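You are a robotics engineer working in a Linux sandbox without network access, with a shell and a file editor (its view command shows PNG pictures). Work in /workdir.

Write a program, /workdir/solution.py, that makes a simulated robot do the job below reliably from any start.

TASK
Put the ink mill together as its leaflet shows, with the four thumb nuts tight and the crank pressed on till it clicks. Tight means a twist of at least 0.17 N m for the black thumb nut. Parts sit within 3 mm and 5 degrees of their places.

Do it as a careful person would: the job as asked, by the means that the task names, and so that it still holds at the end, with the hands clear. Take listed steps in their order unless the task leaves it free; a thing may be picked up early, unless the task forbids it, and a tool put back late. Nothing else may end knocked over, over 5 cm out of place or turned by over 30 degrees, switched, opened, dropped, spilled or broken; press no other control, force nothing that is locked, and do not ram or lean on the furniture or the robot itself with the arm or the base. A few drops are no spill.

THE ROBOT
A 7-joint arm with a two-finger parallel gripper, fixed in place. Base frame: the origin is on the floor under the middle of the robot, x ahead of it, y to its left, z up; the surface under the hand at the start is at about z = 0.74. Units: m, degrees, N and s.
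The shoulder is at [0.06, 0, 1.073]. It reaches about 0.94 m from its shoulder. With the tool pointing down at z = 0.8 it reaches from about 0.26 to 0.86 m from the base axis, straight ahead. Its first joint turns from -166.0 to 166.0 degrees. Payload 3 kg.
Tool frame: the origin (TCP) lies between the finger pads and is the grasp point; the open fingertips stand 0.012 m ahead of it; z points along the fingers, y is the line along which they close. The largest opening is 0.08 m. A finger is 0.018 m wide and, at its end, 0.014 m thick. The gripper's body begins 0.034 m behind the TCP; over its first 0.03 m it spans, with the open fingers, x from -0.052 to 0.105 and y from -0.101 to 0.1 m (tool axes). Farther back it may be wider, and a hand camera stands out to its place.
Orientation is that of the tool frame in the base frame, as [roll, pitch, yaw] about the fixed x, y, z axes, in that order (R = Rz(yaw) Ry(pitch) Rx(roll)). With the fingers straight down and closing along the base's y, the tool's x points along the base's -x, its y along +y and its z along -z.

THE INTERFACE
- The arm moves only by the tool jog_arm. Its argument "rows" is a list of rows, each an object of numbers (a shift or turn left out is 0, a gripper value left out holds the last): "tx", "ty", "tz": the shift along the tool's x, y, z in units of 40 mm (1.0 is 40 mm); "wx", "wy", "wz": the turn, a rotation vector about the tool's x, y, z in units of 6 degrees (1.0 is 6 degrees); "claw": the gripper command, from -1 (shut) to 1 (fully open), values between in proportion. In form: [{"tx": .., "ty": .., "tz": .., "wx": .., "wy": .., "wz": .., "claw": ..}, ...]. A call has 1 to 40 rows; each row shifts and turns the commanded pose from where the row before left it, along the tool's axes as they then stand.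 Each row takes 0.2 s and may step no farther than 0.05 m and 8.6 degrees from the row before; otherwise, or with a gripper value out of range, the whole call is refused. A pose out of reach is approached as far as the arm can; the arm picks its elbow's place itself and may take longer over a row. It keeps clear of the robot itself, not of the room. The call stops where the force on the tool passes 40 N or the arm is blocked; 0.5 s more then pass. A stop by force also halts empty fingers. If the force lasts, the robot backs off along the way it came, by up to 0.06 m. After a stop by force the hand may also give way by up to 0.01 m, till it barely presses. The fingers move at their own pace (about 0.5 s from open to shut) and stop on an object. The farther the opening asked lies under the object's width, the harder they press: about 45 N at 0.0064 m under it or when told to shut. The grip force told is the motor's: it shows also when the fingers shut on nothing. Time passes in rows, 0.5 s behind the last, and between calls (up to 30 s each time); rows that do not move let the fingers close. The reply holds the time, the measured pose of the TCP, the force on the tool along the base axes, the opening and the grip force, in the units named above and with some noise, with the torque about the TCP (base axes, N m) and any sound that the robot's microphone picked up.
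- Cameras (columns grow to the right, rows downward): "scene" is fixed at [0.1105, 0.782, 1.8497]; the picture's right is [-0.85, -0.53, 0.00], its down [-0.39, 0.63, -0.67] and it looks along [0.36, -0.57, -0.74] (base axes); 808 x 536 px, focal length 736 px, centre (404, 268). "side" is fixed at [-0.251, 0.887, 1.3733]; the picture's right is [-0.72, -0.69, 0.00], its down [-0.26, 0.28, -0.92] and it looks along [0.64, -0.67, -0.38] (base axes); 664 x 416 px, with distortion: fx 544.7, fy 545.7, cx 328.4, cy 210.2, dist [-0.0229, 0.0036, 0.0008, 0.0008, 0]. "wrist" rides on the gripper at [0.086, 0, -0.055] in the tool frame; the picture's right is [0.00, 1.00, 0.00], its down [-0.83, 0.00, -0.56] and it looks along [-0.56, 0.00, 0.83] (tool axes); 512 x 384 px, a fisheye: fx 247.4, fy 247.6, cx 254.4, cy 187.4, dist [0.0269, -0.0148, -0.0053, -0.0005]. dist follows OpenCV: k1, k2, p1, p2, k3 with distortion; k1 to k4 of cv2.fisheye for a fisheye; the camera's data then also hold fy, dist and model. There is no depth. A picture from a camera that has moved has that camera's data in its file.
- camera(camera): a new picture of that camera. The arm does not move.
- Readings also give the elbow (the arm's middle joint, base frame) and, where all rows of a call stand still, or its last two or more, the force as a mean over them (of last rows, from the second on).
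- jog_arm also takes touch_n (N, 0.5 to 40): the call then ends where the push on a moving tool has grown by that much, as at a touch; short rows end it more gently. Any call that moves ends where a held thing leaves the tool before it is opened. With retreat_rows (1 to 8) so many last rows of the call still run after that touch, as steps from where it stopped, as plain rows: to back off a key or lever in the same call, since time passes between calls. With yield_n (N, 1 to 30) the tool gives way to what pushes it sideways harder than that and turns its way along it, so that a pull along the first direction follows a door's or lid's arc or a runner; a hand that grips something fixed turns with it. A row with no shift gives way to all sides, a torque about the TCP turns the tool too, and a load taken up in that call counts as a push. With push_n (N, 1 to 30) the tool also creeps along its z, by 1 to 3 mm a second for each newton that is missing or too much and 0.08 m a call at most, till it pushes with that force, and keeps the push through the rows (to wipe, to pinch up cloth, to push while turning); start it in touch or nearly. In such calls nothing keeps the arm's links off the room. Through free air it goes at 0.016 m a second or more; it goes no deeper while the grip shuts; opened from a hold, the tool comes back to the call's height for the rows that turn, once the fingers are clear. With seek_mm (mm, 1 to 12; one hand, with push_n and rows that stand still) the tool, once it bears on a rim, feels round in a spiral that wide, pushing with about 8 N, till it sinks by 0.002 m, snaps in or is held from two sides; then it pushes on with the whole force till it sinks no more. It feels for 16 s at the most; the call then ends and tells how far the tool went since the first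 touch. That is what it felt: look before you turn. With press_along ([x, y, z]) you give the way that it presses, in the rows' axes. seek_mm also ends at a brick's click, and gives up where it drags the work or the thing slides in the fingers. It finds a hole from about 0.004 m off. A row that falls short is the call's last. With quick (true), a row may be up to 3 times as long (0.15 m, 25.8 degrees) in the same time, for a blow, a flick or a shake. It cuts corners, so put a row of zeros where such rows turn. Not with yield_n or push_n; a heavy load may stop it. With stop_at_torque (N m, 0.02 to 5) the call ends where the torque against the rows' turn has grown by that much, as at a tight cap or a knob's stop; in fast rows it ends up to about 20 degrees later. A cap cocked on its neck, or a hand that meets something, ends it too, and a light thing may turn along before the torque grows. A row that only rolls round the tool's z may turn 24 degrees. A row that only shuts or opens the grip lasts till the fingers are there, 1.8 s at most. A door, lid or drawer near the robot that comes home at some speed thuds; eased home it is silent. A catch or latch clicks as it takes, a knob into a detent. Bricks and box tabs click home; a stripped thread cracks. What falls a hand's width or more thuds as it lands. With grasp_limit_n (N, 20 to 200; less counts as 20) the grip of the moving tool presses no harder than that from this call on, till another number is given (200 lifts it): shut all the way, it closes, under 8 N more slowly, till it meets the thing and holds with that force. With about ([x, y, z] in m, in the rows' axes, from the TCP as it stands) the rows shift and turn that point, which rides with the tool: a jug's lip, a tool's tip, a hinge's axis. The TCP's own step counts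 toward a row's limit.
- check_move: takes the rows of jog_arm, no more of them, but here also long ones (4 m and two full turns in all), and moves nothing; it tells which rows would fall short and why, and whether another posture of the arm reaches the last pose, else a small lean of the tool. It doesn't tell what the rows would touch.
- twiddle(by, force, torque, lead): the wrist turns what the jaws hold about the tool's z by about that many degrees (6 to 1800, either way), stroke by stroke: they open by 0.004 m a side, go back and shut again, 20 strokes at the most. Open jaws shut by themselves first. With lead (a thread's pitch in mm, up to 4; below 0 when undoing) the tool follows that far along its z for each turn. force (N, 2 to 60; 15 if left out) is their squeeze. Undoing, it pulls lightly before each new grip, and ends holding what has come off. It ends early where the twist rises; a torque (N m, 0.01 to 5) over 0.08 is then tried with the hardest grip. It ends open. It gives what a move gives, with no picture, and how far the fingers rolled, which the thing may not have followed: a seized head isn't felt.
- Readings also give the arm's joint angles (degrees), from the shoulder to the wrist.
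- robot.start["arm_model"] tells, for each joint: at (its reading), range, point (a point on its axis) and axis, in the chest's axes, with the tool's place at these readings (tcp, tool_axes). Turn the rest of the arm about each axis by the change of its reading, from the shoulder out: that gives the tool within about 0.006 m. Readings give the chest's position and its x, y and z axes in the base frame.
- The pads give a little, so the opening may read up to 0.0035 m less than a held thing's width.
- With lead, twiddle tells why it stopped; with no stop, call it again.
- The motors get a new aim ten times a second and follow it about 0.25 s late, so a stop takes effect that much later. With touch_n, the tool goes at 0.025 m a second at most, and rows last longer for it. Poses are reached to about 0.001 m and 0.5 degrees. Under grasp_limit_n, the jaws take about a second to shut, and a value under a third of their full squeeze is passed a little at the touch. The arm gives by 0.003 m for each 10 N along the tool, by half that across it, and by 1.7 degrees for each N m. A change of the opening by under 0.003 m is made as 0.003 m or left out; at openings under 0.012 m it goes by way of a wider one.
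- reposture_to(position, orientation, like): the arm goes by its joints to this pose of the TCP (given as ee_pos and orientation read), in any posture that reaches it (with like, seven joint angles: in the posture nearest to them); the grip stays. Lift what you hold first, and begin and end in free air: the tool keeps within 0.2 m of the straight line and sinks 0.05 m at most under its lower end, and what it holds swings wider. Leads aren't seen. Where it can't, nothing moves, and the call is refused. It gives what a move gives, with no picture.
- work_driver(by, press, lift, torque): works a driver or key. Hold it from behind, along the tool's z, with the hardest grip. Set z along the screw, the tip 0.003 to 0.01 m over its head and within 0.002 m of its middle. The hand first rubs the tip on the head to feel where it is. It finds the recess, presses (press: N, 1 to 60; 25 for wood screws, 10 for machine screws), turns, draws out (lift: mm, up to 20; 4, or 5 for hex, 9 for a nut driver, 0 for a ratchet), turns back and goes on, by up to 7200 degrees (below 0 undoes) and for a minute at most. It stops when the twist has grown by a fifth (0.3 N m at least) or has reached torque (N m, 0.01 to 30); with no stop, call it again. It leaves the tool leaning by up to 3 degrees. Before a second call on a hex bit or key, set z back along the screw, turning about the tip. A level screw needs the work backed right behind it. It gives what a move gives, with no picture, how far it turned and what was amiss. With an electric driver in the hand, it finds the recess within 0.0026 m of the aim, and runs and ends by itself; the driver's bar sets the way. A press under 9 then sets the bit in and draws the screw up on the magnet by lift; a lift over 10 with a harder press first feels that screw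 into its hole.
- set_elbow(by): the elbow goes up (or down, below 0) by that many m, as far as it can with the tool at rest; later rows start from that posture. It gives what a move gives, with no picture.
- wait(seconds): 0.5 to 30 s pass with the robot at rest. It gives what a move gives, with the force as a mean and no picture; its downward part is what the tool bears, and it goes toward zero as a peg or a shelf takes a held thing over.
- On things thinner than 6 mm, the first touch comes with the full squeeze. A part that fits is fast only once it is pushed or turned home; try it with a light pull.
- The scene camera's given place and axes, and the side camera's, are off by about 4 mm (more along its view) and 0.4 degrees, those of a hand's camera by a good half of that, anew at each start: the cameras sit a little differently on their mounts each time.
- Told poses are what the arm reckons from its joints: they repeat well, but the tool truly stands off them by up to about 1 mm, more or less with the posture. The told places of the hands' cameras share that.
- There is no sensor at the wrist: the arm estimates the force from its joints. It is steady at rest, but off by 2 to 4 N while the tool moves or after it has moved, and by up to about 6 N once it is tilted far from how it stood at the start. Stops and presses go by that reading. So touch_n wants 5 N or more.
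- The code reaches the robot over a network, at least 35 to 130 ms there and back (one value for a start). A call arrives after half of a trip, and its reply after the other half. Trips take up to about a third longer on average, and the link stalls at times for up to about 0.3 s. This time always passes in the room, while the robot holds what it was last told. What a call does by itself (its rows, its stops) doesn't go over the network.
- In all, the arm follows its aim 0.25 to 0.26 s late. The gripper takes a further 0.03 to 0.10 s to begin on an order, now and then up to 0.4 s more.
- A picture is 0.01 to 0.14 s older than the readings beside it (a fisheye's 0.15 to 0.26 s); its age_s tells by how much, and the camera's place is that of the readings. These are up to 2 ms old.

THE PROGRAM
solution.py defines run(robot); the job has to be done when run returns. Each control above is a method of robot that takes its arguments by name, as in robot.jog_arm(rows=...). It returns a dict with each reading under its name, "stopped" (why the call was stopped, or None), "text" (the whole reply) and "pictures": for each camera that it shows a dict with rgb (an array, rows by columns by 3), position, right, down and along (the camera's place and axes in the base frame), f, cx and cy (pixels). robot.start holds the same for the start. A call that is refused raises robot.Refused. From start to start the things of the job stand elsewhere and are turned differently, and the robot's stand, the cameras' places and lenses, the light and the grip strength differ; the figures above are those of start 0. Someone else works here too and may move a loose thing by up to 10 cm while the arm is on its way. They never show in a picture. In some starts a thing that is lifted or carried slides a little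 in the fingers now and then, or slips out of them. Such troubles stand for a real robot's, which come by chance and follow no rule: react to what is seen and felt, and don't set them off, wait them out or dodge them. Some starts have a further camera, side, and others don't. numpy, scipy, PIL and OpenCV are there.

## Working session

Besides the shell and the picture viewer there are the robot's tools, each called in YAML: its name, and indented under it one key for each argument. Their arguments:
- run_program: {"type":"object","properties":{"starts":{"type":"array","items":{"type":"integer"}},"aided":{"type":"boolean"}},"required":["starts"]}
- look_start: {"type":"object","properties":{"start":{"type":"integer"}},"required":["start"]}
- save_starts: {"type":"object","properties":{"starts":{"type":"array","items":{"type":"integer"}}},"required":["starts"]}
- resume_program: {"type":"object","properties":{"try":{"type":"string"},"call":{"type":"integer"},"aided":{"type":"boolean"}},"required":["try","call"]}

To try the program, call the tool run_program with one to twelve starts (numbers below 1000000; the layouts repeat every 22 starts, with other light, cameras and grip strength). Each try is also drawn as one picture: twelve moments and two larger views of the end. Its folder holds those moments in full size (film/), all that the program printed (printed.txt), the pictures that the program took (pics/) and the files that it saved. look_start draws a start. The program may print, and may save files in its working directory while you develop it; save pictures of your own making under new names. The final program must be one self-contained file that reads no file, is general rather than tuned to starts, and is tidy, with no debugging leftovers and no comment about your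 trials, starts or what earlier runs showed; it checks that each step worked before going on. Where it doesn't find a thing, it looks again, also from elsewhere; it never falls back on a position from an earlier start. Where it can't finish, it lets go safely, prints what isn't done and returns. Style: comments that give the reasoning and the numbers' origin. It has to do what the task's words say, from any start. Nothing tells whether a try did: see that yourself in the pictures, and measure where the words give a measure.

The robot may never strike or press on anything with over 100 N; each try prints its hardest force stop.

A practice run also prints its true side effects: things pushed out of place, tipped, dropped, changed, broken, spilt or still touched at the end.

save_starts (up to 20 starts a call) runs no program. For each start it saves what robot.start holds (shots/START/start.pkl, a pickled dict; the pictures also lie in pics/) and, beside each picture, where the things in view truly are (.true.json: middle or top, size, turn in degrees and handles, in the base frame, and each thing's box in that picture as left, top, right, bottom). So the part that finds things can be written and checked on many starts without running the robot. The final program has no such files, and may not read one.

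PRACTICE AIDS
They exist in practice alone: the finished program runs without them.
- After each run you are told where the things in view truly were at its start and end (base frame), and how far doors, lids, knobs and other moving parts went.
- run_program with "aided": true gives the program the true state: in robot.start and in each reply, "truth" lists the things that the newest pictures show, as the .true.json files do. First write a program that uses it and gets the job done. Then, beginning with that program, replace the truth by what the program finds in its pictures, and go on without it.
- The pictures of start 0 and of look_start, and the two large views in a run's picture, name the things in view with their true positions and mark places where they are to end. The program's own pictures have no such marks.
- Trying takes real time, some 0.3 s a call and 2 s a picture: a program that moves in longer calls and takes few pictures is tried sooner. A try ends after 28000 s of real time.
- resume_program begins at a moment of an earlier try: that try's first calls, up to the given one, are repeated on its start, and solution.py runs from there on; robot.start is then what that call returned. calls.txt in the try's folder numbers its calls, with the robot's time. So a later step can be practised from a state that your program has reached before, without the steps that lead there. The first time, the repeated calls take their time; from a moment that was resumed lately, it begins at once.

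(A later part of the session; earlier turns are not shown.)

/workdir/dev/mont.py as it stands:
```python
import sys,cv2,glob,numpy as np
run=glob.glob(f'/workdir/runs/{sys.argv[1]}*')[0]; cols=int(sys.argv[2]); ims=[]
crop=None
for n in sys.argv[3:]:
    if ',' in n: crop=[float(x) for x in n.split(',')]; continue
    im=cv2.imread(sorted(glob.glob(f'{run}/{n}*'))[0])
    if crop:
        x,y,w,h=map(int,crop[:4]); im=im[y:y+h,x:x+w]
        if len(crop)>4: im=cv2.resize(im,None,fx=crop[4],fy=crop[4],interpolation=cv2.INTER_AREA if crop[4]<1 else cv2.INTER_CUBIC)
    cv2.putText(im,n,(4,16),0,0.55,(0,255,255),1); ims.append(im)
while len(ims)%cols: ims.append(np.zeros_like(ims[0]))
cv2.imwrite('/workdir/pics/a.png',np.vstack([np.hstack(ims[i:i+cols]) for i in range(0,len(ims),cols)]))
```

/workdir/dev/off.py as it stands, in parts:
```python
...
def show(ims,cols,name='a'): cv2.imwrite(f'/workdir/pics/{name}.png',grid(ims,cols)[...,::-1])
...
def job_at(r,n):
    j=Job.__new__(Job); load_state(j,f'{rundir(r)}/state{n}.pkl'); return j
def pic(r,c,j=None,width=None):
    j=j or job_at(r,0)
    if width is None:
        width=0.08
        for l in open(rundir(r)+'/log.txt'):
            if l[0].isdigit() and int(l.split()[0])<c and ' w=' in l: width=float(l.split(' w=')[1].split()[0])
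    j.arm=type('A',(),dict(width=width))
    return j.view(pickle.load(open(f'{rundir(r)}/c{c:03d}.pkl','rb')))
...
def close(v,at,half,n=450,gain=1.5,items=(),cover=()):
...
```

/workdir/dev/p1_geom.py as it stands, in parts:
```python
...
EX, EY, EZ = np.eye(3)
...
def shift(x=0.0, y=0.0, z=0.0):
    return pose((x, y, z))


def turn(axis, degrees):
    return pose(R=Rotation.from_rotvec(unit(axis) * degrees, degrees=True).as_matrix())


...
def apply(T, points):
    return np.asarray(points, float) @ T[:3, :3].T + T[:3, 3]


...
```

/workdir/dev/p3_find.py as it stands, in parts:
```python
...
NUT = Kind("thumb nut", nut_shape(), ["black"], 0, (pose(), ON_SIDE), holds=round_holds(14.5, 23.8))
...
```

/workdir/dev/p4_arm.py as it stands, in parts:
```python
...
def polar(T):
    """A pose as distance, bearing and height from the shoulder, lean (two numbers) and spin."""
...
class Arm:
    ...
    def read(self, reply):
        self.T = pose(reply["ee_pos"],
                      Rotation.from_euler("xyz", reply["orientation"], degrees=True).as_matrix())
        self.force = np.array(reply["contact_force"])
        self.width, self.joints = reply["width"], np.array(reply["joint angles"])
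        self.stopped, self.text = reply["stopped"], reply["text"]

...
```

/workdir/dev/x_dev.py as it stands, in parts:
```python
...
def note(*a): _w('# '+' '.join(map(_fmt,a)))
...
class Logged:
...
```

```bash
cd /workdir/runs/008_start2; grep '^#' log.txt | grep -v picture | cut -c1-170 | grep -v '^# frame\|^# settled\|^# gripped'
```

```text
# calibrated [2.6 -0.7 1.1 | -0.8 0.2 0.0] 0.674
# found hopper 0.84 [0.12 0.0457 0.00012]
# found thumb nut 0.817 [-0.0858 0.289 0.000141]
# found bearing block 0.813 [-0.0178 0.418 0.000298]
# found bearing block 0.744 [-0.134 -0.0748 -0.000183]
# found bearing block 0.729 [-0.154 0.166 -1.2e-05]
# found bearing block 0.716 [-0.0376 0.354 0.000231]
# found bearing block 0.698 [0.0321 0.212 0.000178]
# found cap bar 0.696 [-0.276 0.193 -9.18e-05]
# found cap bar 0.686 [0.147 0.316 0.000354]
# found bearing block 0.685 [-0.015 0.173 0.000108]
# found thumb nut 0.638 [-0.238 0.35 6.34e-05]
# found guard 0.635 [0.0454 -0.325 -0.000232]
# found thumb nut 0.625 [-0.0523 0.127 4.13e-05]
# found dish 0.578 [-0.152 -0.214 -0.000308]
# found thumb nut 0.578 [0.0222 0.283 0.000225]
# found white roller 0.559 [0.00765 -0.22 0.0235]
# found white roller 0.506 [0.13 -0.2 0.0236]
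# found crank 0.45 [-0.2 -0.00163 0.00882]
# found drive roller 0.432 [0.0657 -0.21 0.0236]
# found crank 0.324 [-0.166 0.541 0.00927]
# found drive roller 0.311 [-0.0691 0.667 0.0242]
# found cap bar 0.273 [0.149 -0.212 -5.72e-05]
# found hopper 0.259 [0.102 0.597 0.000537]
# found bearing block 0.248 [0.0332 -0.197 -0.000141]
# found crank 0.227 [0.106 0.529 0.00949]
# found bearing block 0.218 [0.0961 -0.187 -8.15e-05]
# found drive roller 0.215 [-0.0168 0.671 0.0242]
# ======== step 0 call 20 cpu 21
# close look dish 0.748 [1.3 -3.3 -0.0 | 0.0 -0.0 0.1]
# take 0.379 True 0.054 0.068 [0.476 -16.2 0.76 0 -0 30.6] skew 3.42e-17
# in hand 0.053 0.555 [-0.6 0.2 1.2 | 0.0 -0.4 -0.3] 0.596 [-0.9 -0.1 1.3 | 1.6 -1.2 1.3]
# in hand 0.053 0.557 [0.3 0.0 -0.4 | -0.0 -0.1 -0.1] 0.592 [0.2 -0.0 -0.4 | -0.0 -0.3 -0.1]
# felt 4.2 [-0.7 -0.1 -6.2 | 0.2 -0.2 -0.3] [-0.1 0 2.8]
# sought -0.898 [-0.4 0.6 -1.1 | 0.1 -0.3 -0.5] [2 0.6 0.7]
# seated 0.942 (0.542 0.884) [1.0 -1.3 0.9 | 0.1 -0.0 0.1]
# ======== step 1 call 41 cpu 22.7
# close look bearing block 0.93 [-0.4 0.0 -0.0 | 0.0 -0.0 -0.3]
# take 0.514 True 0.0148 0.029 [0.515 28.3 0.755 0 -0 64.6] skew 3.66e-17
# in hand 0.0146 0.903 [0.6 0.0 0.5 | 0.0 0.1 0.2] 0.914 [0.5 0.0 0.6 | 0.1 0.6 0.3]
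# in hand 0.0146 0.901 [-0.4 -0.0 0.2 | 0.0 -0.1 0.0] 0.896 [-0.4 -0.1 0.2 | 0.0 -0.3 0.1]
# felt 1.24 [0.2 -0.5 -1.2 | 0.1 -0.3 0.1] [-0.5 0.7 0.3]
# seated 0.809 (0.84 0.781) [0.8 -0.6 0.3 | -0.3 -1.0 -0.4]
# ======== step 2 call 61 cpu 25.4
# close look bearing block 0.824 [1.6 -1.1 -0.0 | 0.0 0.0 0.8]
# take 0.514 True 0.0148 0.029 [0.643 23.2 0.755 0 -0 -53.4] skew 4.58e-16
# in hand 0.0146 0.913 [-0.2 0.1 0.4 | 0.0 -0.0 0.1] 0.932 [-0.4 -0.0 0.5 | 0.3 0.1 0.7]
# in hand 0.0146 0.851 [-0.3 -0.1 0.2 | -0.1 0.1 0.2] 0.846 [-0.5 -0.2 0.4 | -0.2 0.3 0.5]
# felt 0.725 [0.3 0.0 -0.7 | 0.2 0.1 0.4] [1.8 0.1 4.7]
# seated 0.876 (0.81 0.755) [-0.5 0.1 0.2 | 0.8 0.7 0.2]
# ======== step 3 call 81 cpu 27.9
# close look bearing block 0.823 [1.2 -0.7 -0.0 | -0.0 0.0 -0.7]
# take 0.514 True 0.0148 0.029 [0.703 24.4 0.755 0 -0 167] skew 1.5e-17
# in hand 0.0146 0.618 [1.0 0.1 -0.3 | -0.0 0.0 -0.1] 0.925 [1.6 0.2 0.9 | -0.1 0.6 -0.6]
# in hand 0.0146 0.744 [-0.0 -0.0 -0.2 | -0.1 -0.1 0.2] 0.883 [0.5 -0.1 -0.8 | -0.3 -2.8 0.3]
# in hand 0.0146 0.787 [-0.1 -0.0 0.1 | 0.1 0.0 0.0] 0.783 [-0.4 0.0 0.5 | 0.3 1.3 -0.2]
# felt 2.64 [1.1 0.1 -2.6 | 0.1 -0.2 0.0] [0 0.2 0.8]
# sought 2.54 [1.0 -0.4 -2.5 | -0.3 -0.5 -1.1] [0.8 0.2 0.2]
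# seated 0.821 (0.938 0.699) [0.4 0.1 0.7 | -0.5 2.0 0.6]
# ======== step 4 call 104 cpu 29.9
# close look bearing block 0.883 [-0.8 -0.2 -0.0 | -0.0 -0.0 -0.4]
# take 2.53 True 0.0148 0.029 [0.473 0.448 0.757 -15.7 -12.4 128] skew 1.69e-15
# in hand 0.0146 0.819 [0.1 0.1 0.9 | 0.1 -0.1 -0.1] 0.802 [0.1 0.1 0.9 | 0.3 -0.7 -0.0]
# in hand 0.0146 0.871 [0.5 -0.1 -0.3 | 0.0 -0.1 0.2] 0.881 [0.6 -0.2 -0.4 | 0.3 -0.8 0.5]
# felt 16.4 [6.8 -0.2 -14.9 | -0.2 0.2 0.1] [2.1 0.3 0]
# sought -0.336 [2.0 -0.7 1.1 | 0.3 -0.2 -0.2] [-4.5 -1.9 6.5]
# seated 0.951 (0.908 0.83) [-0.6 0.1 0.3 | 0.8 -0.3 0.5]
# ======== step 5 call 125 cpu 31.7
# close look bearing block 0.972 [-0.4 0.9 -0.0 | 0.0 -0.0 0.0]
# take 2.18 True 0.0148 0.029 [0.714 37.2 0.756 8.45 -5.35 57.7] skew 1.4e-16
# in hand 0.0146 0.909 [1.1 0.1 0.6 | 0.1 0.0 0.1] 0.903 [1.2 -0.0 0.6 | 0.4 0.0 0.5]
# in hand 0.0146 0.926 [-0.5 0.1 0.1 | -0.0 -0.0 -0.1] 0.933 [-0.6 0.2 0.2 | -0.1 -0.7 -0.9]
# felt 20.3 [-3.7 -0.1 -20.0 | 0.2 -0.3 0.3] [0.1 -0.3 1.8]
# sought 0.586 [1.4 -0.1 -0.8 | -0.1 -0.7 0.3] [1.4 0.8 1.3]
# seated 0.78 (0.777 0.723) [-0.1 -0.2 0.8 | 0.1 0.6 -0.5]
# ======== step 6 call 146 cpu 33.1
# close look bearing block 0.865 [1.3 0.6 -0.0 | -0.0 0.0 -2.5]
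# take 4.54 True 0.0148 0.029 [0.773 40.1 0.755 0 -0 141] skew 1.92e-17
# in hand 0.0146 0.94 [1.1 0.0 0.7 | -0.0 0.0 0.0] 0.94 [1.1 0.0 0.7 | 0.0 0.1 0.1]
# in hand 0.0146 0.759 [0.1 0.0 -0.2 | -0.1 0.0 0.1] 0.817 [0.2 0.0 -0.1 | -0.7 -1.1 0.1]
# felt 1.63 [0.3 0.2 -1.6 | -0.0 0.2 0.5] [0.3 0 1.1]
# seated 0.737 (0.879 0.685) [0.3 -0.3 1.1 | 0.4 1.5 -0.1]
# ======== step 7 call 166 cpu 34.2
# close look white roller 0.61 [-1.0 -0.4 -0.0 | -0.0 -0.0 1.1]
# take 1.28 True 0.055 0.069 [0.745 -9.45 0.785 0 -0 18.6] skew 2.81e-16
# in hand 0.0558 0.755 [-1.1 0.1 0.9 | 0.1 -0.0 0.0] 0.764 [-0.6 0.1 0.9 | 0.1 -1.2 0.0]
# in hand 0.0558 0.408 [0.0 -0.2 0.2 | -0.2 0.0 -0.1] 0.413 [-0.1 -0.3 0.3 | -0.4 -0.1 -0.2]
# felt -0.157 [0.0 -0.1 0.2 | -0.2 -0.2 -0.3] [0.6 -0.6 2.1]
# seated 0.868 (0.71 1) [0.4 1.4 -0.2 | -0.2 -0.0 0.2]
# ======== step 8 call 186 cpu 36
# close look white roller 0.659 [0.1 0.1 -0.0 | -0.0 -0.0 0.1]
# take 1.38 True 0.0364 0.044 [0.628 -12.6 0.768 0 -0 111] skew 4.9e-16
# in hand 0.035 0.298 [0.1 0.1 1.2 | -0.0 0.4 0.1] 0.379 [0.8 0.2 1.1 | -0.0 -0.1 -0.0]
# in hand 0.035 0.436 [0.7 -0.0 -0.1 | 0.0 -0.4 0.1] 0.431 [0.6 -0.1 -0.1 | 0.0 -0.5 0.1]
# felt -0.234 [-0.0 -0.2 0.2 | 0.0 0.0 -0.3] [-0.6 -1.3 2.9]
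# seated 0.863 (0.61 0.935) [-0.1 0.7 0.0 | -0.2 -0.0 0.4]
# ======== step 9 call 206 cpu 37.7
# close look drive roller 0.546 [0.1 0.1 -0.0 | -0.0 -0.0 0.3]
# take 1.7 True 0.055 0.069 [0.685 -11.1 0.785 0 -0 20.3] skew 1.02e-15
# in hand 0.0558 0.689 [-0.2 0.1 1.2 | -0.1 -0.0 -0.1] 0.688 [-0.2 0.1 1.2 | -0.1 -0.3 -0.1]
# in hand 0.0558 0.747 [0.2 -0.1 -0.3 | 0.1 0.0 0.1] 0.739 [0.2 0.0 -0.4 | 0.2 0.3 0.3]
# felt -0.0659 [0.2 -0.2 0.1 | 0.0 0.1 0.1] [1.8 -0.2 2]
# seated 0.811 (0.931 0.879) [-0.1 1.3 -0.3 | -0.4 -0.0 -0.1]
# ======== step 10 call 226 cpu 39.3
# close look cap bar 0.753 [0.3 0.1 -0.0 | -0.0 -0.0 0.2]
# take 0.304 True 0.0416 0.056 [0.428 39.4 0.765 0 -0 3.12] skew 3.29e-15
# in hand 0.0408 0.98 [0.2 0.0 0.5 | -0.0 0.1 -0.1] 0.98 [0.2 0.0 0.5 | -0.0 0.2 -0.1]
# in hand 0.0408 0.842 [0.6 -0.1 -0.6 | 0.3 0.2 0.4] 0.842 [0.6 0.0 -0.6 | 0.4 0.7 0.6]
# felt 23.3 [-0.0 -0.4 -23.3 | 0.5 -0.2 0.1] [-0.5 0.4 2.1]
# sought 1.39 [1.5 -0.7 -1.4 | 0.2 -0.1 0.2] [0.1 -0.6 2]
# seated 0.974 (0.983 0.956) [0.3 0.1 1.4 | -0.0 0.0 0.1]
# ======== step 11 call 242 cpu 41.4
# close look cap bar 0.895 [-0.3 0.0 -0.0 | -0.0 -0.0 0.1]
# take 2.64 True 0.014 0.031 [0.811 26.4 0.759 -3.33 -12.3 23.2] skew 8
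# in hand 0.0133 0.812 [-0.5 -0.3 0.5 | -0.1 -0.1 -0.3] 0.836 [-1.4 -0.7 1.2 | -2.3 -0.8 -0.1]
# in hand 0.0133 0.865 [0.3 -0.0 -0.2 | -0.1 -0.1 -0.0] 0.948 [0.5 -0.3 -0.5 | -2.2 -0.4 0.2]
# felt -0.153 [-2.1 -0.0 -10.1 | 0.1 0.2 0.2] [1.2 2.7 0.5]
# seated 0.999 (0.926 0.95) [-0.6 -0.2 1.4 | 0.4 -0.1 0.4]
# ======== step 12 call 262 cpu 46.5
# close look thumb nut 0.519 [0.2 -1.5 -0.0 | -0.0 0.0 -0.1]
# take 0.359 True 0.0238 0.038 [0.725 29.7 0.754 0 -0 60.1] skew 7.57e-18
# in hand 0.0228 0.478 [-0.6 -0.1 1.1 | -0.0 0.1 -0.0] 0.543 [-3.3 -0.0 2.6 | -0.2 0.1 -0.0]
# in hand 0.0228 0.547 [0.8 0.3 -0.3 | 0.0 -0.1 -0.0] 0.647 [-6.3 0.1 4.1 | 0.6 -4.6 0.0]
# felt 7.34 [0.9 -0.3 -7.3 | -0.1 0.0 0.2] [-0.4 0.5 2.4]
# twiddled [-0.7 -0.1 -5.8 | -1.2 0.4 130.8]
# twiddled [-0.3 -0.4 -3.4 | -1.5 -0.9 131.4]
# seated 0.712 (0.89 1) [-0.4 0.1 0.2 | -0.4 -0.7 -0.0]
# ======== step 13 call 279 cpu 53.2
# TROUBLE there is no free way for the hand
# TROUBLE there is no free way for the hand
# TROUBLE there is no free way for the hand
# TROUBLE there is no free way for the hand
# TROUBLE there is no free way for the hand
# TROUBLE there is no free way for the hand
```

```bash
cd /workdir/runs/008_start2; sed -n '/step 12/,$p' log.txt | grep -v '^# [^p]' | cut -c1-560 | tail -14; grep -h 'stopped in\|seek_mm' log.txt | sed 's/.*q=\[[^]]*\]//' | cut -c1-330 | sed -n '1,6p'; ls s26* s27*; cd /workdir/dev; python mont.py 008_start2 3 262,200,500,450 s264 s269 s271 s279 s252 s262
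```

```text
269 camera
# picture s269held
270 jog_arm ((rows 21)) t=459.1 p=[0.5993, 0.0243, 0.8508] F=[0.0, -0.8, -0.1] M=[0.15, 0.08, 0.03] w=0.0228 g=43.2 q=[21, 20, -18, 129, 11, 32, -5] 
271 camera
# picture s271held
272 jog_arm ((rows 3)) t=460.5 p=[0.6007, 0.0249, 0.8458] F=[-1.1, 0.6, 1.3] M=[-0.08, -0.05, -0.06] w=0.0228 g=42.9 q=[21, 21, -18, 129, 12, 32, -5] 
273 jog_arm ((rows 2)) t=461.4 p=[0.6007, 0.0249, 0.8458] F=[-0.8, 0.9, 1.0] M=[-0.07, -0.03, -0.04] w=0.0228 g=43.7 q=[21, 21, -18, 129, 12, 32, -5] 
274 jog_arm ((rows 5) (touch_n 6)) t=462.6 p=[0.5998, 0.0246, 0.8416] F=[-0.4, 0.5, 2.4] M=[0.04, 0.04, 0.12] w=0.0228 g=42.9 q=[21, 22, -17, 129, 12, 31, -5] stopped in row 3: the force on the tool changed by as much as was asked; the commanded pose now lies on the row's line, as far along as the tool got
275 twiddle ((by 1440) (force 15) (torque 0.22) (lead 1)) t=522.2 p=[0.6014, 0.0248, 0.8401] F=[1.8, 0.0, 2.4] M=[0.05, 0.23, 0.09] w=0.036 g=0.2 q=[32, 24, -28, 129, 22, 31, 118] mean force: [1.57, -0.09, 2.37] / fingers rolled: 1030.0 / strokes: 7
276 twiddle ((by 1440) (force 15) (torque 0.22) (lead 1)) t=590.8 p=[0.6009, 0.0245, 0.8377] F=[-0.1, -1.0, 0.9] M=[0.05, 0.01, 0.12] w=0.0357 g=0.1 q=[34, 24, -29, 129, 23, 30, 119] mean force: [-0.25, -1.11, 0.76] / fingers rolled: 1080.0 / strokes: 7
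277 jog_arm ((rows 1)) t=591.9 p=[0.6009, 0.0245, 0.8377] F=[-0.1, -1.0, 0.8] M=[0.05, 0.01, 0.11] w=0.0299 g=0.0 q=[34, 24, -29, 129, 23, 30, 119] mean force: [-0.21, -1.12, 0.77]
278 jog_arm ((rows 6)) t=593.7 p=[0.6012, 0.0246, 0.8825] F=[1.0, -0.4, 0.9] M=[0.07, 0.1, 0.03] w=0.0299 g=0.0 q=[45, 21, -42, 129, 23, 36, 119] 
279 camera
# picture s279in
 stopped in row 4: the force on the tool changed by as much as was asked; the commanded pose now lies on the row's line, as far along as the tool got
 mean force: [0.79, 0.67, 9.14] / the tool went since the first touch: [-0.001, -0.0002, -0.0048] / stopped in row 3: it sank and bears again, or is held from two sides; the commanded pose is now the measured one
 stopped in row 10: the force on the tool changed by as much as was asked; the commanded pose now lies on the row's line, as far along as the tool got
 stopped in row 9: the force on the tool changed by as much as was asked; the commanded pose now lies on the row's line, as far along as the tool got
 mean force: [0.0, -0.43, 7.5] / the tool went since the first touch: [-0.0001, -0.0005, 0.0] / stopped in row 3: it sank and bears again, or is held from two sides; the commanded pose is now the measured one
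 stopped in row 5: the force on the tool changed by as much as was asked; the commanded pose now lies on the row's line, as far along as the tool got
s262in.jpg
s264near.jpg
s269held.jpg
s271held.jpg
s279in.jpgTraceback (most recent call last):
  File "/workdir/dev/mont.py", line 6, in <module>
    im=cv2.imread(sorted(glob.glob(f'{run}/{n}*'))[0])
                  ~~~~~~~~~~~~~~~~~~~~~~~~~~~~~~~~^^^
IndexError: list index out of range
```

View /workdir/pics/a.png

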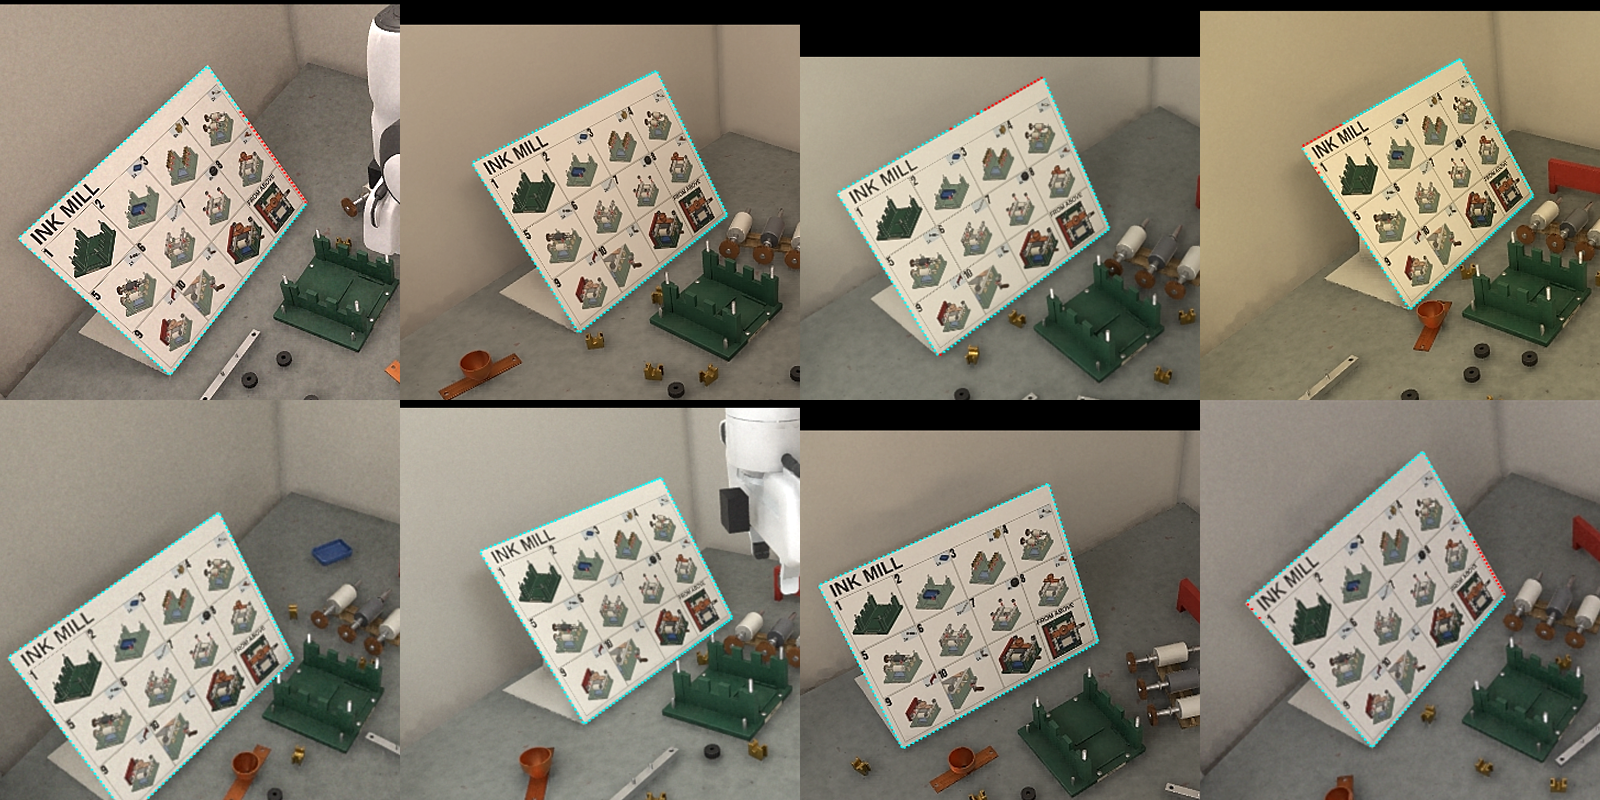

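```bash
cd /workdir/dev; cat > t.py <<'E'
from off import *
r='008_start2'; j=job_at(r,13); F=j.bench.frame.T; ims=[]
nut=[p for p in job_at(r,12).bench.parts if p.kind is NUT and abs(polar(p.T)[0]-0.725)<0.005][0]
v=pic(r,264,j); ims+=[close(v,apply(nut.T,NUT.middle),0.025,400,2.5),close(v,apply(nut.T,NUT.middle),0.025,400,2.5,[(NUT.shape,nut.T@shift(0.0002,-0.0015))])]
v=pic(r,269,j); T=v.tool@shift(0,0,0.0150)@turn(EX,180); ims+=[close(v,apply(T,NUT.middle),0.025,400,2.5),close(v,apply(T,NUT.middle),0.025,400,2.5,[(NUT.shape,T)])]
v=pic(r,271,j); T=v.tool@shift(0,0,0.0150)@turn(EX,180); ims+=[close(v,apply(T,NUT.middle),0.025,400,2.5)]
v=pic(r,279,j); T=F@shift(-0.066,-0.054,0.079); ims+=[close(v,apply(T,NUT.middle),0.025,400,2.5),close(v,apply(T,NUT.middle),0.025,400,2.5,[(NUT.shape,T)]),close(v,apply(T,NUT.middle),0.1,400,1.5)]
show(ims,4)
E
python t.py
```

```text
(no output)
```

View /workdir/pics/a.png

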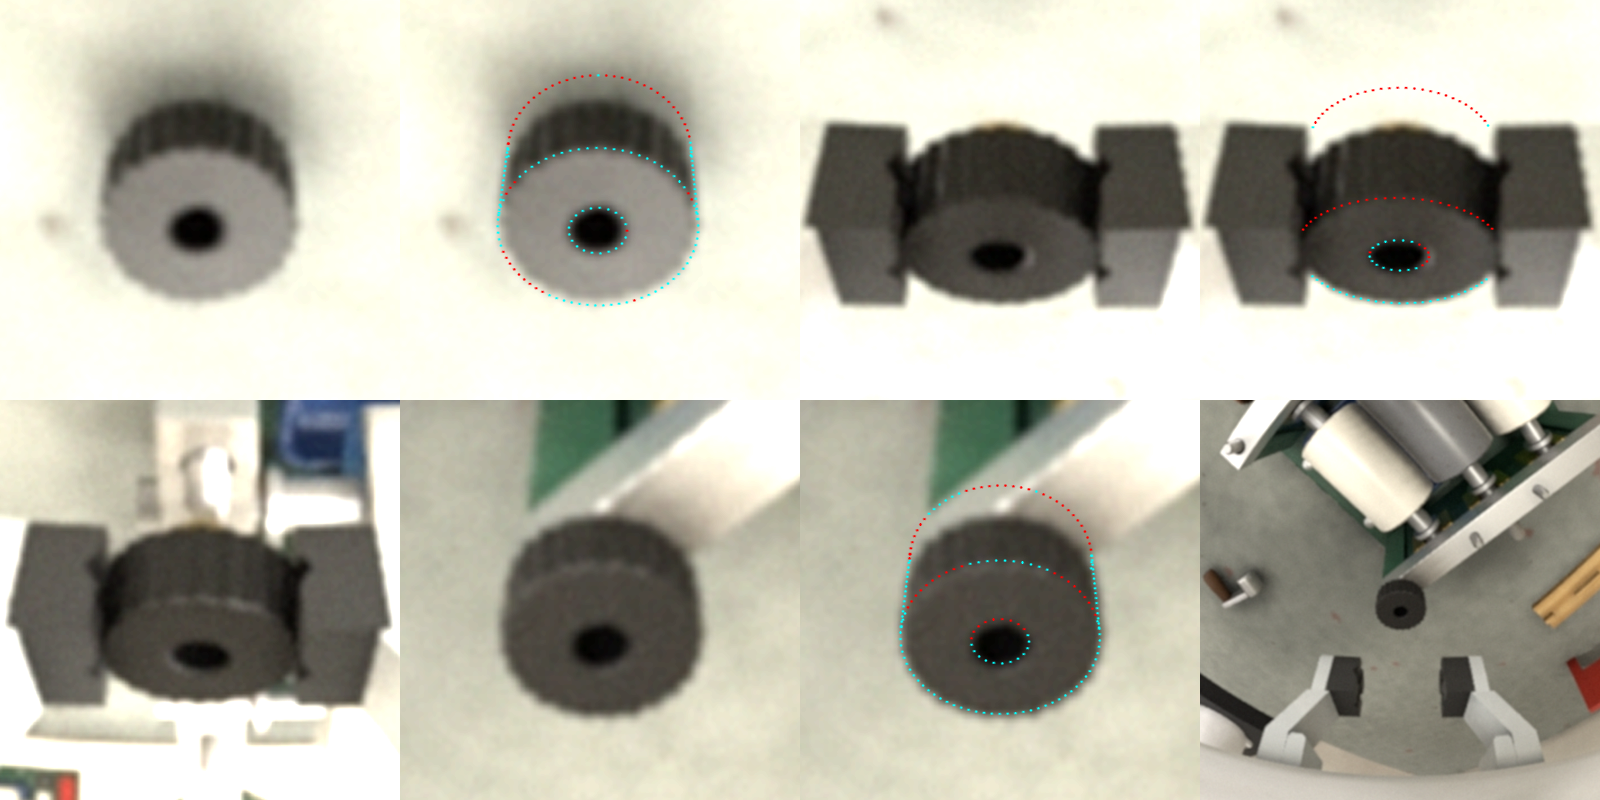

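```bash
cd /workdir/dev; cat > exp.py <<'E'
import sys
parts=['p1_geom.py','p2_shapes.py','p3_find.py','p4_arm.py','p5_plan.py','p6_job.py','x_dev.py','x.py']
open('/workdir/solution.py','w').write(''.join(open('/workdir/dev/'+f).read() for f in parts))
E
cat > x.py <<'E'
def run(robot):
    R=Logged(robot)
    def tr(r): note([t for t in r.get('truth',[]) if 'nut' in str(t)] if isinstance(r.get('truth'),list) else str(r.get('truth'))[:3000])
    for k in range(2):
        r=R.twiddle(by=1440,force=15,torque=0.25,lead=1.0); tr(r)
    r=R.jog_arm(rows=[dict(claw=-1)])
    for k in range(3):
        r=R.jog_arm(rows=[dict(wz=0.25)]*2+[{}]*2)
    r=R.jog_arm(rows=[dict(claw=0)]); r=R.jog_arm(rows=[dict(tz=-0.5)]*3)
    r=R.camera(camera='wrist'); note(str(r.get('truth'))[:5000])
E
python exp.py
```

```text
(no output)
```

resume_program:
  try: "008_start2"
  call: 276
  aided: true

```text
start 2: the program ran to its end; ended at 631 s after 9 calls; force stops 0; side effects: none; picture: runs/009_start2/film.png
truly, at the start (base frame, m): blue catch dish middle [0.518, -0.132, 0.748], turned -166.0 degrees; brass bearing block middle [0.533, 0.005, 0.751], turned 39.0 degrees; brass bearing block middle [0.629, 0.434, 0.751], turned -175.0 degrees; brass bearing block middle [0.649, 0.498, 0.751], turned 91.0 degrees; brass bearing block middle [0.653, 0.254, 0.751], turned 59.0 degrees; brass bearing block middle [0.699, 0.292, 0.751], turned -78.0 degrees; brass bearing block middle [0.513, 0.247, 0.751], turned -177.0 degrees; white roller middle [0.673, -0.132, 0.764], turned -170.0 degrees; white roller middle [0.796, -0.112, 0.764], turned -170.0 degrees; grey drive roller middle [0.733, -0.13, 0.764], turned 9.0 degrees; cap bar middle [0.391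, 0.273, 0.751], turned 43.0 degrees; cap bar middle [0.814, 0.396, 0.751], turned 141.0 degrees; copper hopper middle [0.788, 0.126, 0.758], turned 76.0 degrees; red gear guard middle [0.713, -0.245, 0.777], turned -88.0 degrees; black thumb nut middle [0.581, 0.37, 0.748], turned 64.0 degrees; black thumb nut middle [0.614, 0.208, 0.748], turned 11.0 degrees
truly, at the end (base frame, m): blue catch dish middle [0.629, 0.081, 0.76], turned -90.0 degrees; brass bearing block middle [0.704, 0.134, 0.797], turned 90.0 degrees; brass bearing block middle [0.667, 0.134, 0.797], turned 90.0 degrees; brass bearing block middle [0.63, 0.134, 0.797], turned -90.0 degrees; brass bearing block middle [0.667, 0.026, 0.797], turned 90.0 degrees; brass bearing block middle [0.63, 0.026, 0.797], turned 90.0 degrees; brass bearing block middle [0.704, 0.026, 0.797], turned 90.0 degrees; white roller middle [0.63, 0.088, 0.802], turned -180.0 degrees; white roller middle [0.704, 0.089, 0.802], turned -180.0 degrees; grey drive roller middle [0.667, 0.081, 0.802], turned 0.0 degrees; cap bar middle [0.667, 0.026, 0.819], turned 90.0 degrees; cap bar middle [0.667, 0.134, 0.819], turned -89.0 degrees; copper hopper middle [0.788, 0.126, 0.758], turned 76.0 degrees; red gear guard middle [0.713, -0.245, 0.777], turned -88.0 degrees; black thumb nut middle [0.581, 0.37, 0.748], turned 64.0 degrees; black thumb nut middle [0.614, 0.208, 0.748], turned 11.0 degrees
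```

```bash
cd /workdir/runs/009_start2; cut -c1-900 log.txt; ls . pics | head -30; python - <<'E'
import json,glob
for f in sorted(glob.glob('pics/*.json'))[-2:]:
    print(f,open(f).read()[:600])
E
```

```text
1 twiddle ((by 1440) (force 15) (torque 0.25) (lead 1)) t=613.0 p=[0.6008, 0.0248, 0.8378] F=[-0.1, -0.2, -0.1] M=[0.08, -0.09, 0.11] w=0.0357 g=0.0 q=[13, 21, -10, 130, 6, 28, 27] mean force: [-0.1, -0.33, -0.16] / fingers rolled: 64.0 / strokes: 3 / stopped: the twist at the wrist rose to the torque asked for
# ({'name': 'black thumb nut', 'centre': [0.581, 0.37, 0.748], 'size': [0.024, 0.024, 0.016], 'yaw': 64.0, 'tilt': 0, 'foot_top_z': [0.74, 0.756]} {'name': 'black thumb nut', 'centre': [0.614, 0.208, 0.748], 'size': [0.024, 0.024, 0.016], 'yaw': 11.0, 'tilt': 0, 'foot_top_z': [0.74, 0.756]})
2 twiddle ((by 1440) (force 15) (torque 0.25) (lead 1)) t=624.0 p=[0.6013, 0.0245, 0.8378] F=[-1.1, 2.4, 2.1] M=[-0.19, -0.12, -0.09] w=0.036 g=0.1 q=[13, 21, -10, 130, 6, 28, 28] mean force: [-0.93, 2.14, 2.04] / fingers rolled: 1.0 / strokes: 2 / stopped: the twist at the wrist rose to the torque asked for
# ({'name': 'black thumb nut', 'centre': [0.581, 0.37, 0.748], 'size': [0.024, 0.024, 0.016], 'yaw': 64.0, 'tilt': 0, 'foot_top_z': [0.74, 0.756]} {'name': 'black thumb nut', 'centre': [0.614, 0.208, 0.748], 'size': [0.024, 0.024, 0.016], 'yaw': 11.0, 'tilt': 0, 'foot_top_z': [0.74, 0.756]})
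3 jog_arm ((rows 1)) t=625.0 p=[0.6013, 0.0245, 0.8378] F=[-2.3, 1.7, 2.7] M=[-0.06, -0.33, -0.13] w=0.0224 g=42.7 q=[13, 21, -10, 130, 6, 28, 28] mean force: [-1.01, 2.19, 2.21]
4 jog_arm ((rows 4)) t=626.3 p=[0.6013, 0.0245, 0.8378] F=[0.4, 1.4, 2.2] M=[0.12, -0.17, 0.3] w=0.0224 g=42.7 q=[13, 22, -10, 130, 6, 28, 30] mean force: [-1.61, 1.73, 2.6]
5 jog_arm ((rows 4)) t=627.8 p=[0.6013, 0.0245, 0.8378] F=[-1.2, 0.5, 1.9] M=[-0.14, -0.02, 0.19] w=0.0224 g=43.0 q=[14, 22, -11, 130, 7, 28, 33] mean force: [-1.99, 0.42, 2.25]
6 jog_arm ((rows 4)) t=629.2 p=[0.6013, 0.0245, 0.8378] F=[-3.5, 0.7, 1.9] M=[-0.03, -0.45, 0.26] w=0.0224 g=43.2 q=[15, 22, -11, 130, 7, 28, 36] mean force: [-2.53, 0.8, 1.98]
7 jog_arm ((rows 1)) t=630.1 p=[0.6013, 0.0245, 0.8378] F=[-2.5, 1.6, 1.7] M=[-0.08, -0.24, 0.08] w=0.0394 g=0.1 q=[15, 22, -11, 130, 7, 28, 36] mean force: [-2.53, 1.53, 1.62]
8 jog_arm ((rows 3)) t=631.3 p=[0.6, 0.0255, 0.8976] F=[-1.2, 1.2, 3.5] M=[0.01, -0.09, 0.02] w=0.0394 g=0.0 q=[16, 14, -13, 130, 4, 36, 38] 
9 camera
# [{'name': 'blue catch dish', 'centre': [0.629, 0.081, 0.76], 'size': [0.08, 0.054, 0.016], 'yaw': -90.0, 'tilt': 0, 'foot_top_z': [0.752, 0.768]}, {'name': 'brass bearing block', 'centre': [0.704, 0.134, 0.797], 'size': [0.015, 0.026, 0.022], 'yaw': 90.0, 'tilt': 0, 'foot_top_z': [0.786, 0.808]}, {'name': 'brass bearing block', 'centre': [0.667, 0.134, 0.797], 'size': [0.015, 0.026, 0.022], 'yaw': 90.0, 'tilt': 0, 'foot_top_z': [0.786, 0.808]}, {'name': 'brass bearing block', 'centre': [0.63, 0.134, 0.797], 'size': [0.015, 0.026, 0.022], 'yaw': -90.0, 'tilt': 0, 'foot_top_z': [0.786, 0.808]}, {'name': 'brass bearing block', 'centre': [0.667, 0.026, 0.797], 'size': [0.015, 0.026, 0.022], 'yaw': 90.0, 'tilt': 0, 'foot_top_z': [0.786, 0.808]}, {'name': 'brass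 bearing block', 'centre': [0.63, 0.026, 0.797], 'size': [0.015, 0.026, 0.022], 'yaw': 90.0, 'tilt': 0, 'foot_top_z': [0.786, 0.808]
.:
c009.pkl
calls.txt
film
film.png
log.txt
pics
printed.txt
solution.py

pics:
325_wrist.json
325_wrist.png
pics/325_wrist.json {"position": [0.5312, 0.0789, 0.9507], "right": [0.6177, 0.7864, -0.0004], "down": [0.6404, -0.5028, 0.5806], "along": [0.4563, -0.3589, -0.8142], "f": 247.4, "cx": 254.4, "cy": 187.4, "fy": 247.6, "dist": [0.0269, -0.0148, -0.0053, -0.0005], "model": "fisheye", "age_s": 0.183}
```

```bash
cd /workdir/dev; cat > x.py <<'E'
def run(robot):
    R=Logged(robot)
    r=R.twiddle(by=1440,force=15,torque=0.25,lead=1.0)
    def sweep(tag,n,d):
        o=[]
        for k in range(n):
            r=R.jog_arm(rows=[dict(wz=d/12)]*2); o.append(f"{r['joint angles'][6]:.0f}:{r['wrist_torque'][2]:.2f}")
            if 'crack' in r['text']: o.append('CRACK')
        note(tag,*o)
    sweep('open-',6,-3); sweep('open+',6,3)
    R.jog_arm(rows=[dict(claw=-1)])
    sweep('shut-',14,-3); sweep('shut+',40,3); sweep('shut-',25,-3)
    R.jog_arm(rows=[dict(claw=0)])
E
python exp.py
```

```text
(no output)
```

resume_program:
  try: "008_start2"
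  call: 276

```text
start 2: the program ran to its end; ended at 702 s after 94 calls; force stops 0; side effects: none; picture: runs/010_start2/film.png
truly, at the start (base frame, m): blue catch dish middle [0.518, -0.132, 0.748], turned -166.0 degrees; brass bearing block middle [0.533, 0.005, 0.751], turned 39.0 degrees; brass bearing block middle [0.629, 0.434, 0.751], turned -175.0 degrees; brass bearing block middle [0.649, 0.498, 0.751], turned 91.0 degrees; brass bearing block middle [0.653, 0.254, 0.751], turned 59.0 degrees; brass bearing block middle [0.699, 0.292, 0.751], turned -78.0 degrees; brass bearing block middle [0.513, 0.247, 0.751], turned -177.0 degrees; white roller middle [0.673, -0.132, 0.764], turned -170.0 degrees; white roller middle [0.796, -0.112, 0.764], turned -170.0 degrees; grey drive roller middle [0.733, -0.13, 0.764], turned 9.0 degrees; cap bar middle [0.391, 0.273, 0.751], turned 43.0 degrees; cap bar middle [0.814, 0.396, 0.751], turned 141.0 degrees; copper hopper middle [0.788, 0.126, 0.758], turned 76.0 degrees; red gear guard middle [0.713, -0.245, 0.777], turned -88.0 degrees; black thumb nut middle [0.581, 0.37, 0.748], turned 64.0 degrees; black thumb nut middle [0.614, 0.208, 0.748], turned 11.0 degrees
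truly, at the end (base frame, m): blue catch dish middle [0.629, 0.081, 0.76], turned -90.0 degrees; brass bearing block middle [0.704, 0.134, 0.797], turned 90.0 degrees; brass bearing block middle [0.667, 0.134, 0.797], turned 90.0 degrees; brass bearing block middle [0.63, 0.134, 0.797], turned -90.0 degrees; brass bearing block middle [0.63, 0.026, 0.797], turned 90.0 degrees; brass bearing block middle [0.704, 0.026, 0.797], turned 90.0 degrees; white roller middle [0.63, 0.088, 0.802], turned -180.0 degrees; white roller middle [0.704, 0.089, 0.802], turned -180.0 degrees; grey drive roller middle [0.667, 0.081, 0.802], turned 0.0 degrees; cap bar middle [0.667, 0.026, 0.819], turned 90.0 degrees; cap bar middle [0.667, 0.134, 0.819], turned -89.0 degrees; copper hopper middle [0.788, 0.126, 0.758], turned 76.0 degrees; red gear guard middle [0.713, -0.245, 0.777], turned -88.0 degrees; black thumb nut middle [0.581, 0.37, 0.748], turned 64.0 degrees; black thumb nut middle [0.614, 0.208, 0.748], turned 11.0 degrees; black thumb nut middle [0.601, 0.026, 0.829], turned 9.0 degrees
```

```bash
cd /workdir/runs/010_start2; grep '^#' log.txt; grep -i 'sound\|crack\|stopped' log.txt | cut -c1-400
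```

```text
# open- 24:0.13 21:0.05 18:0.10 16:0.16 13:0.10 10:0.05
# open+ 13:0.09 16:0.04 19:0.00 21:0.04 24:-0.02 27:0.03
# shut- 24:-0.18 22:-0.12 19:-0.13 16:-0.05 13:0.07 10:-0.07 8:-0.01 5:-0.01 2:0.00 -0:-0.07 -3:-0.09 -6:-0.05 -8:0.01 -11:0.03
# shut+ -9:0.05 -6:0.14 -3:0.09 -0:0.16 3:0.11 5:0.24 8:0.21 11:0.23 13:0.20 16:0.31 19:0.26 22:0.18 24:0.29 27:0.31 30:0.24 32:0.45 35:0.47 37:0.47 40:0.45 43:0.38 45:0.59 48:0.53 51:0.58 54:0.53 56:0.28 59:0.34 62:0.38 64:0.16 67:0.17 70:0.26 72:0.31 75:0.62 78:0.58 80:0.42 84:0.32 86:0.36 89:0.27 92:0.26 94:0.16 97:0.14
# shut- 95:-0.46 92:-0.44 90:-0.17 87:-0.33 85:-0.37 81:-0.18 79:0.01 76:-0.23 73:-0.27 71:-0.35 68:-0.14 66:-0.27 62:-0.09 60:-0.01 57:-0.07 54:0.03 51:0.00 49:-0.09 46:0.02 43:-0.07 40:-0.03 38:0.07 35:0.08 32:0.03 30:0.01
1 twiddle ((by 1440) (force 15) (torque 0.25) (lead 1)) t=613.0 p=[0.6008, 0.0248, 0.8378] F=[-0.1, -0.2, -0.1] M=[0.08, -0.09, 0.11] w=0.0357 g=0.0 q=[13, 21, -10, 130, 6, 28, 27] mean force: [-0.1, -0.33, -0.16] / fingers rolled: 64.0 / strokes: 3 / stopped: the twist at the wrist rose to the torque asked for
```

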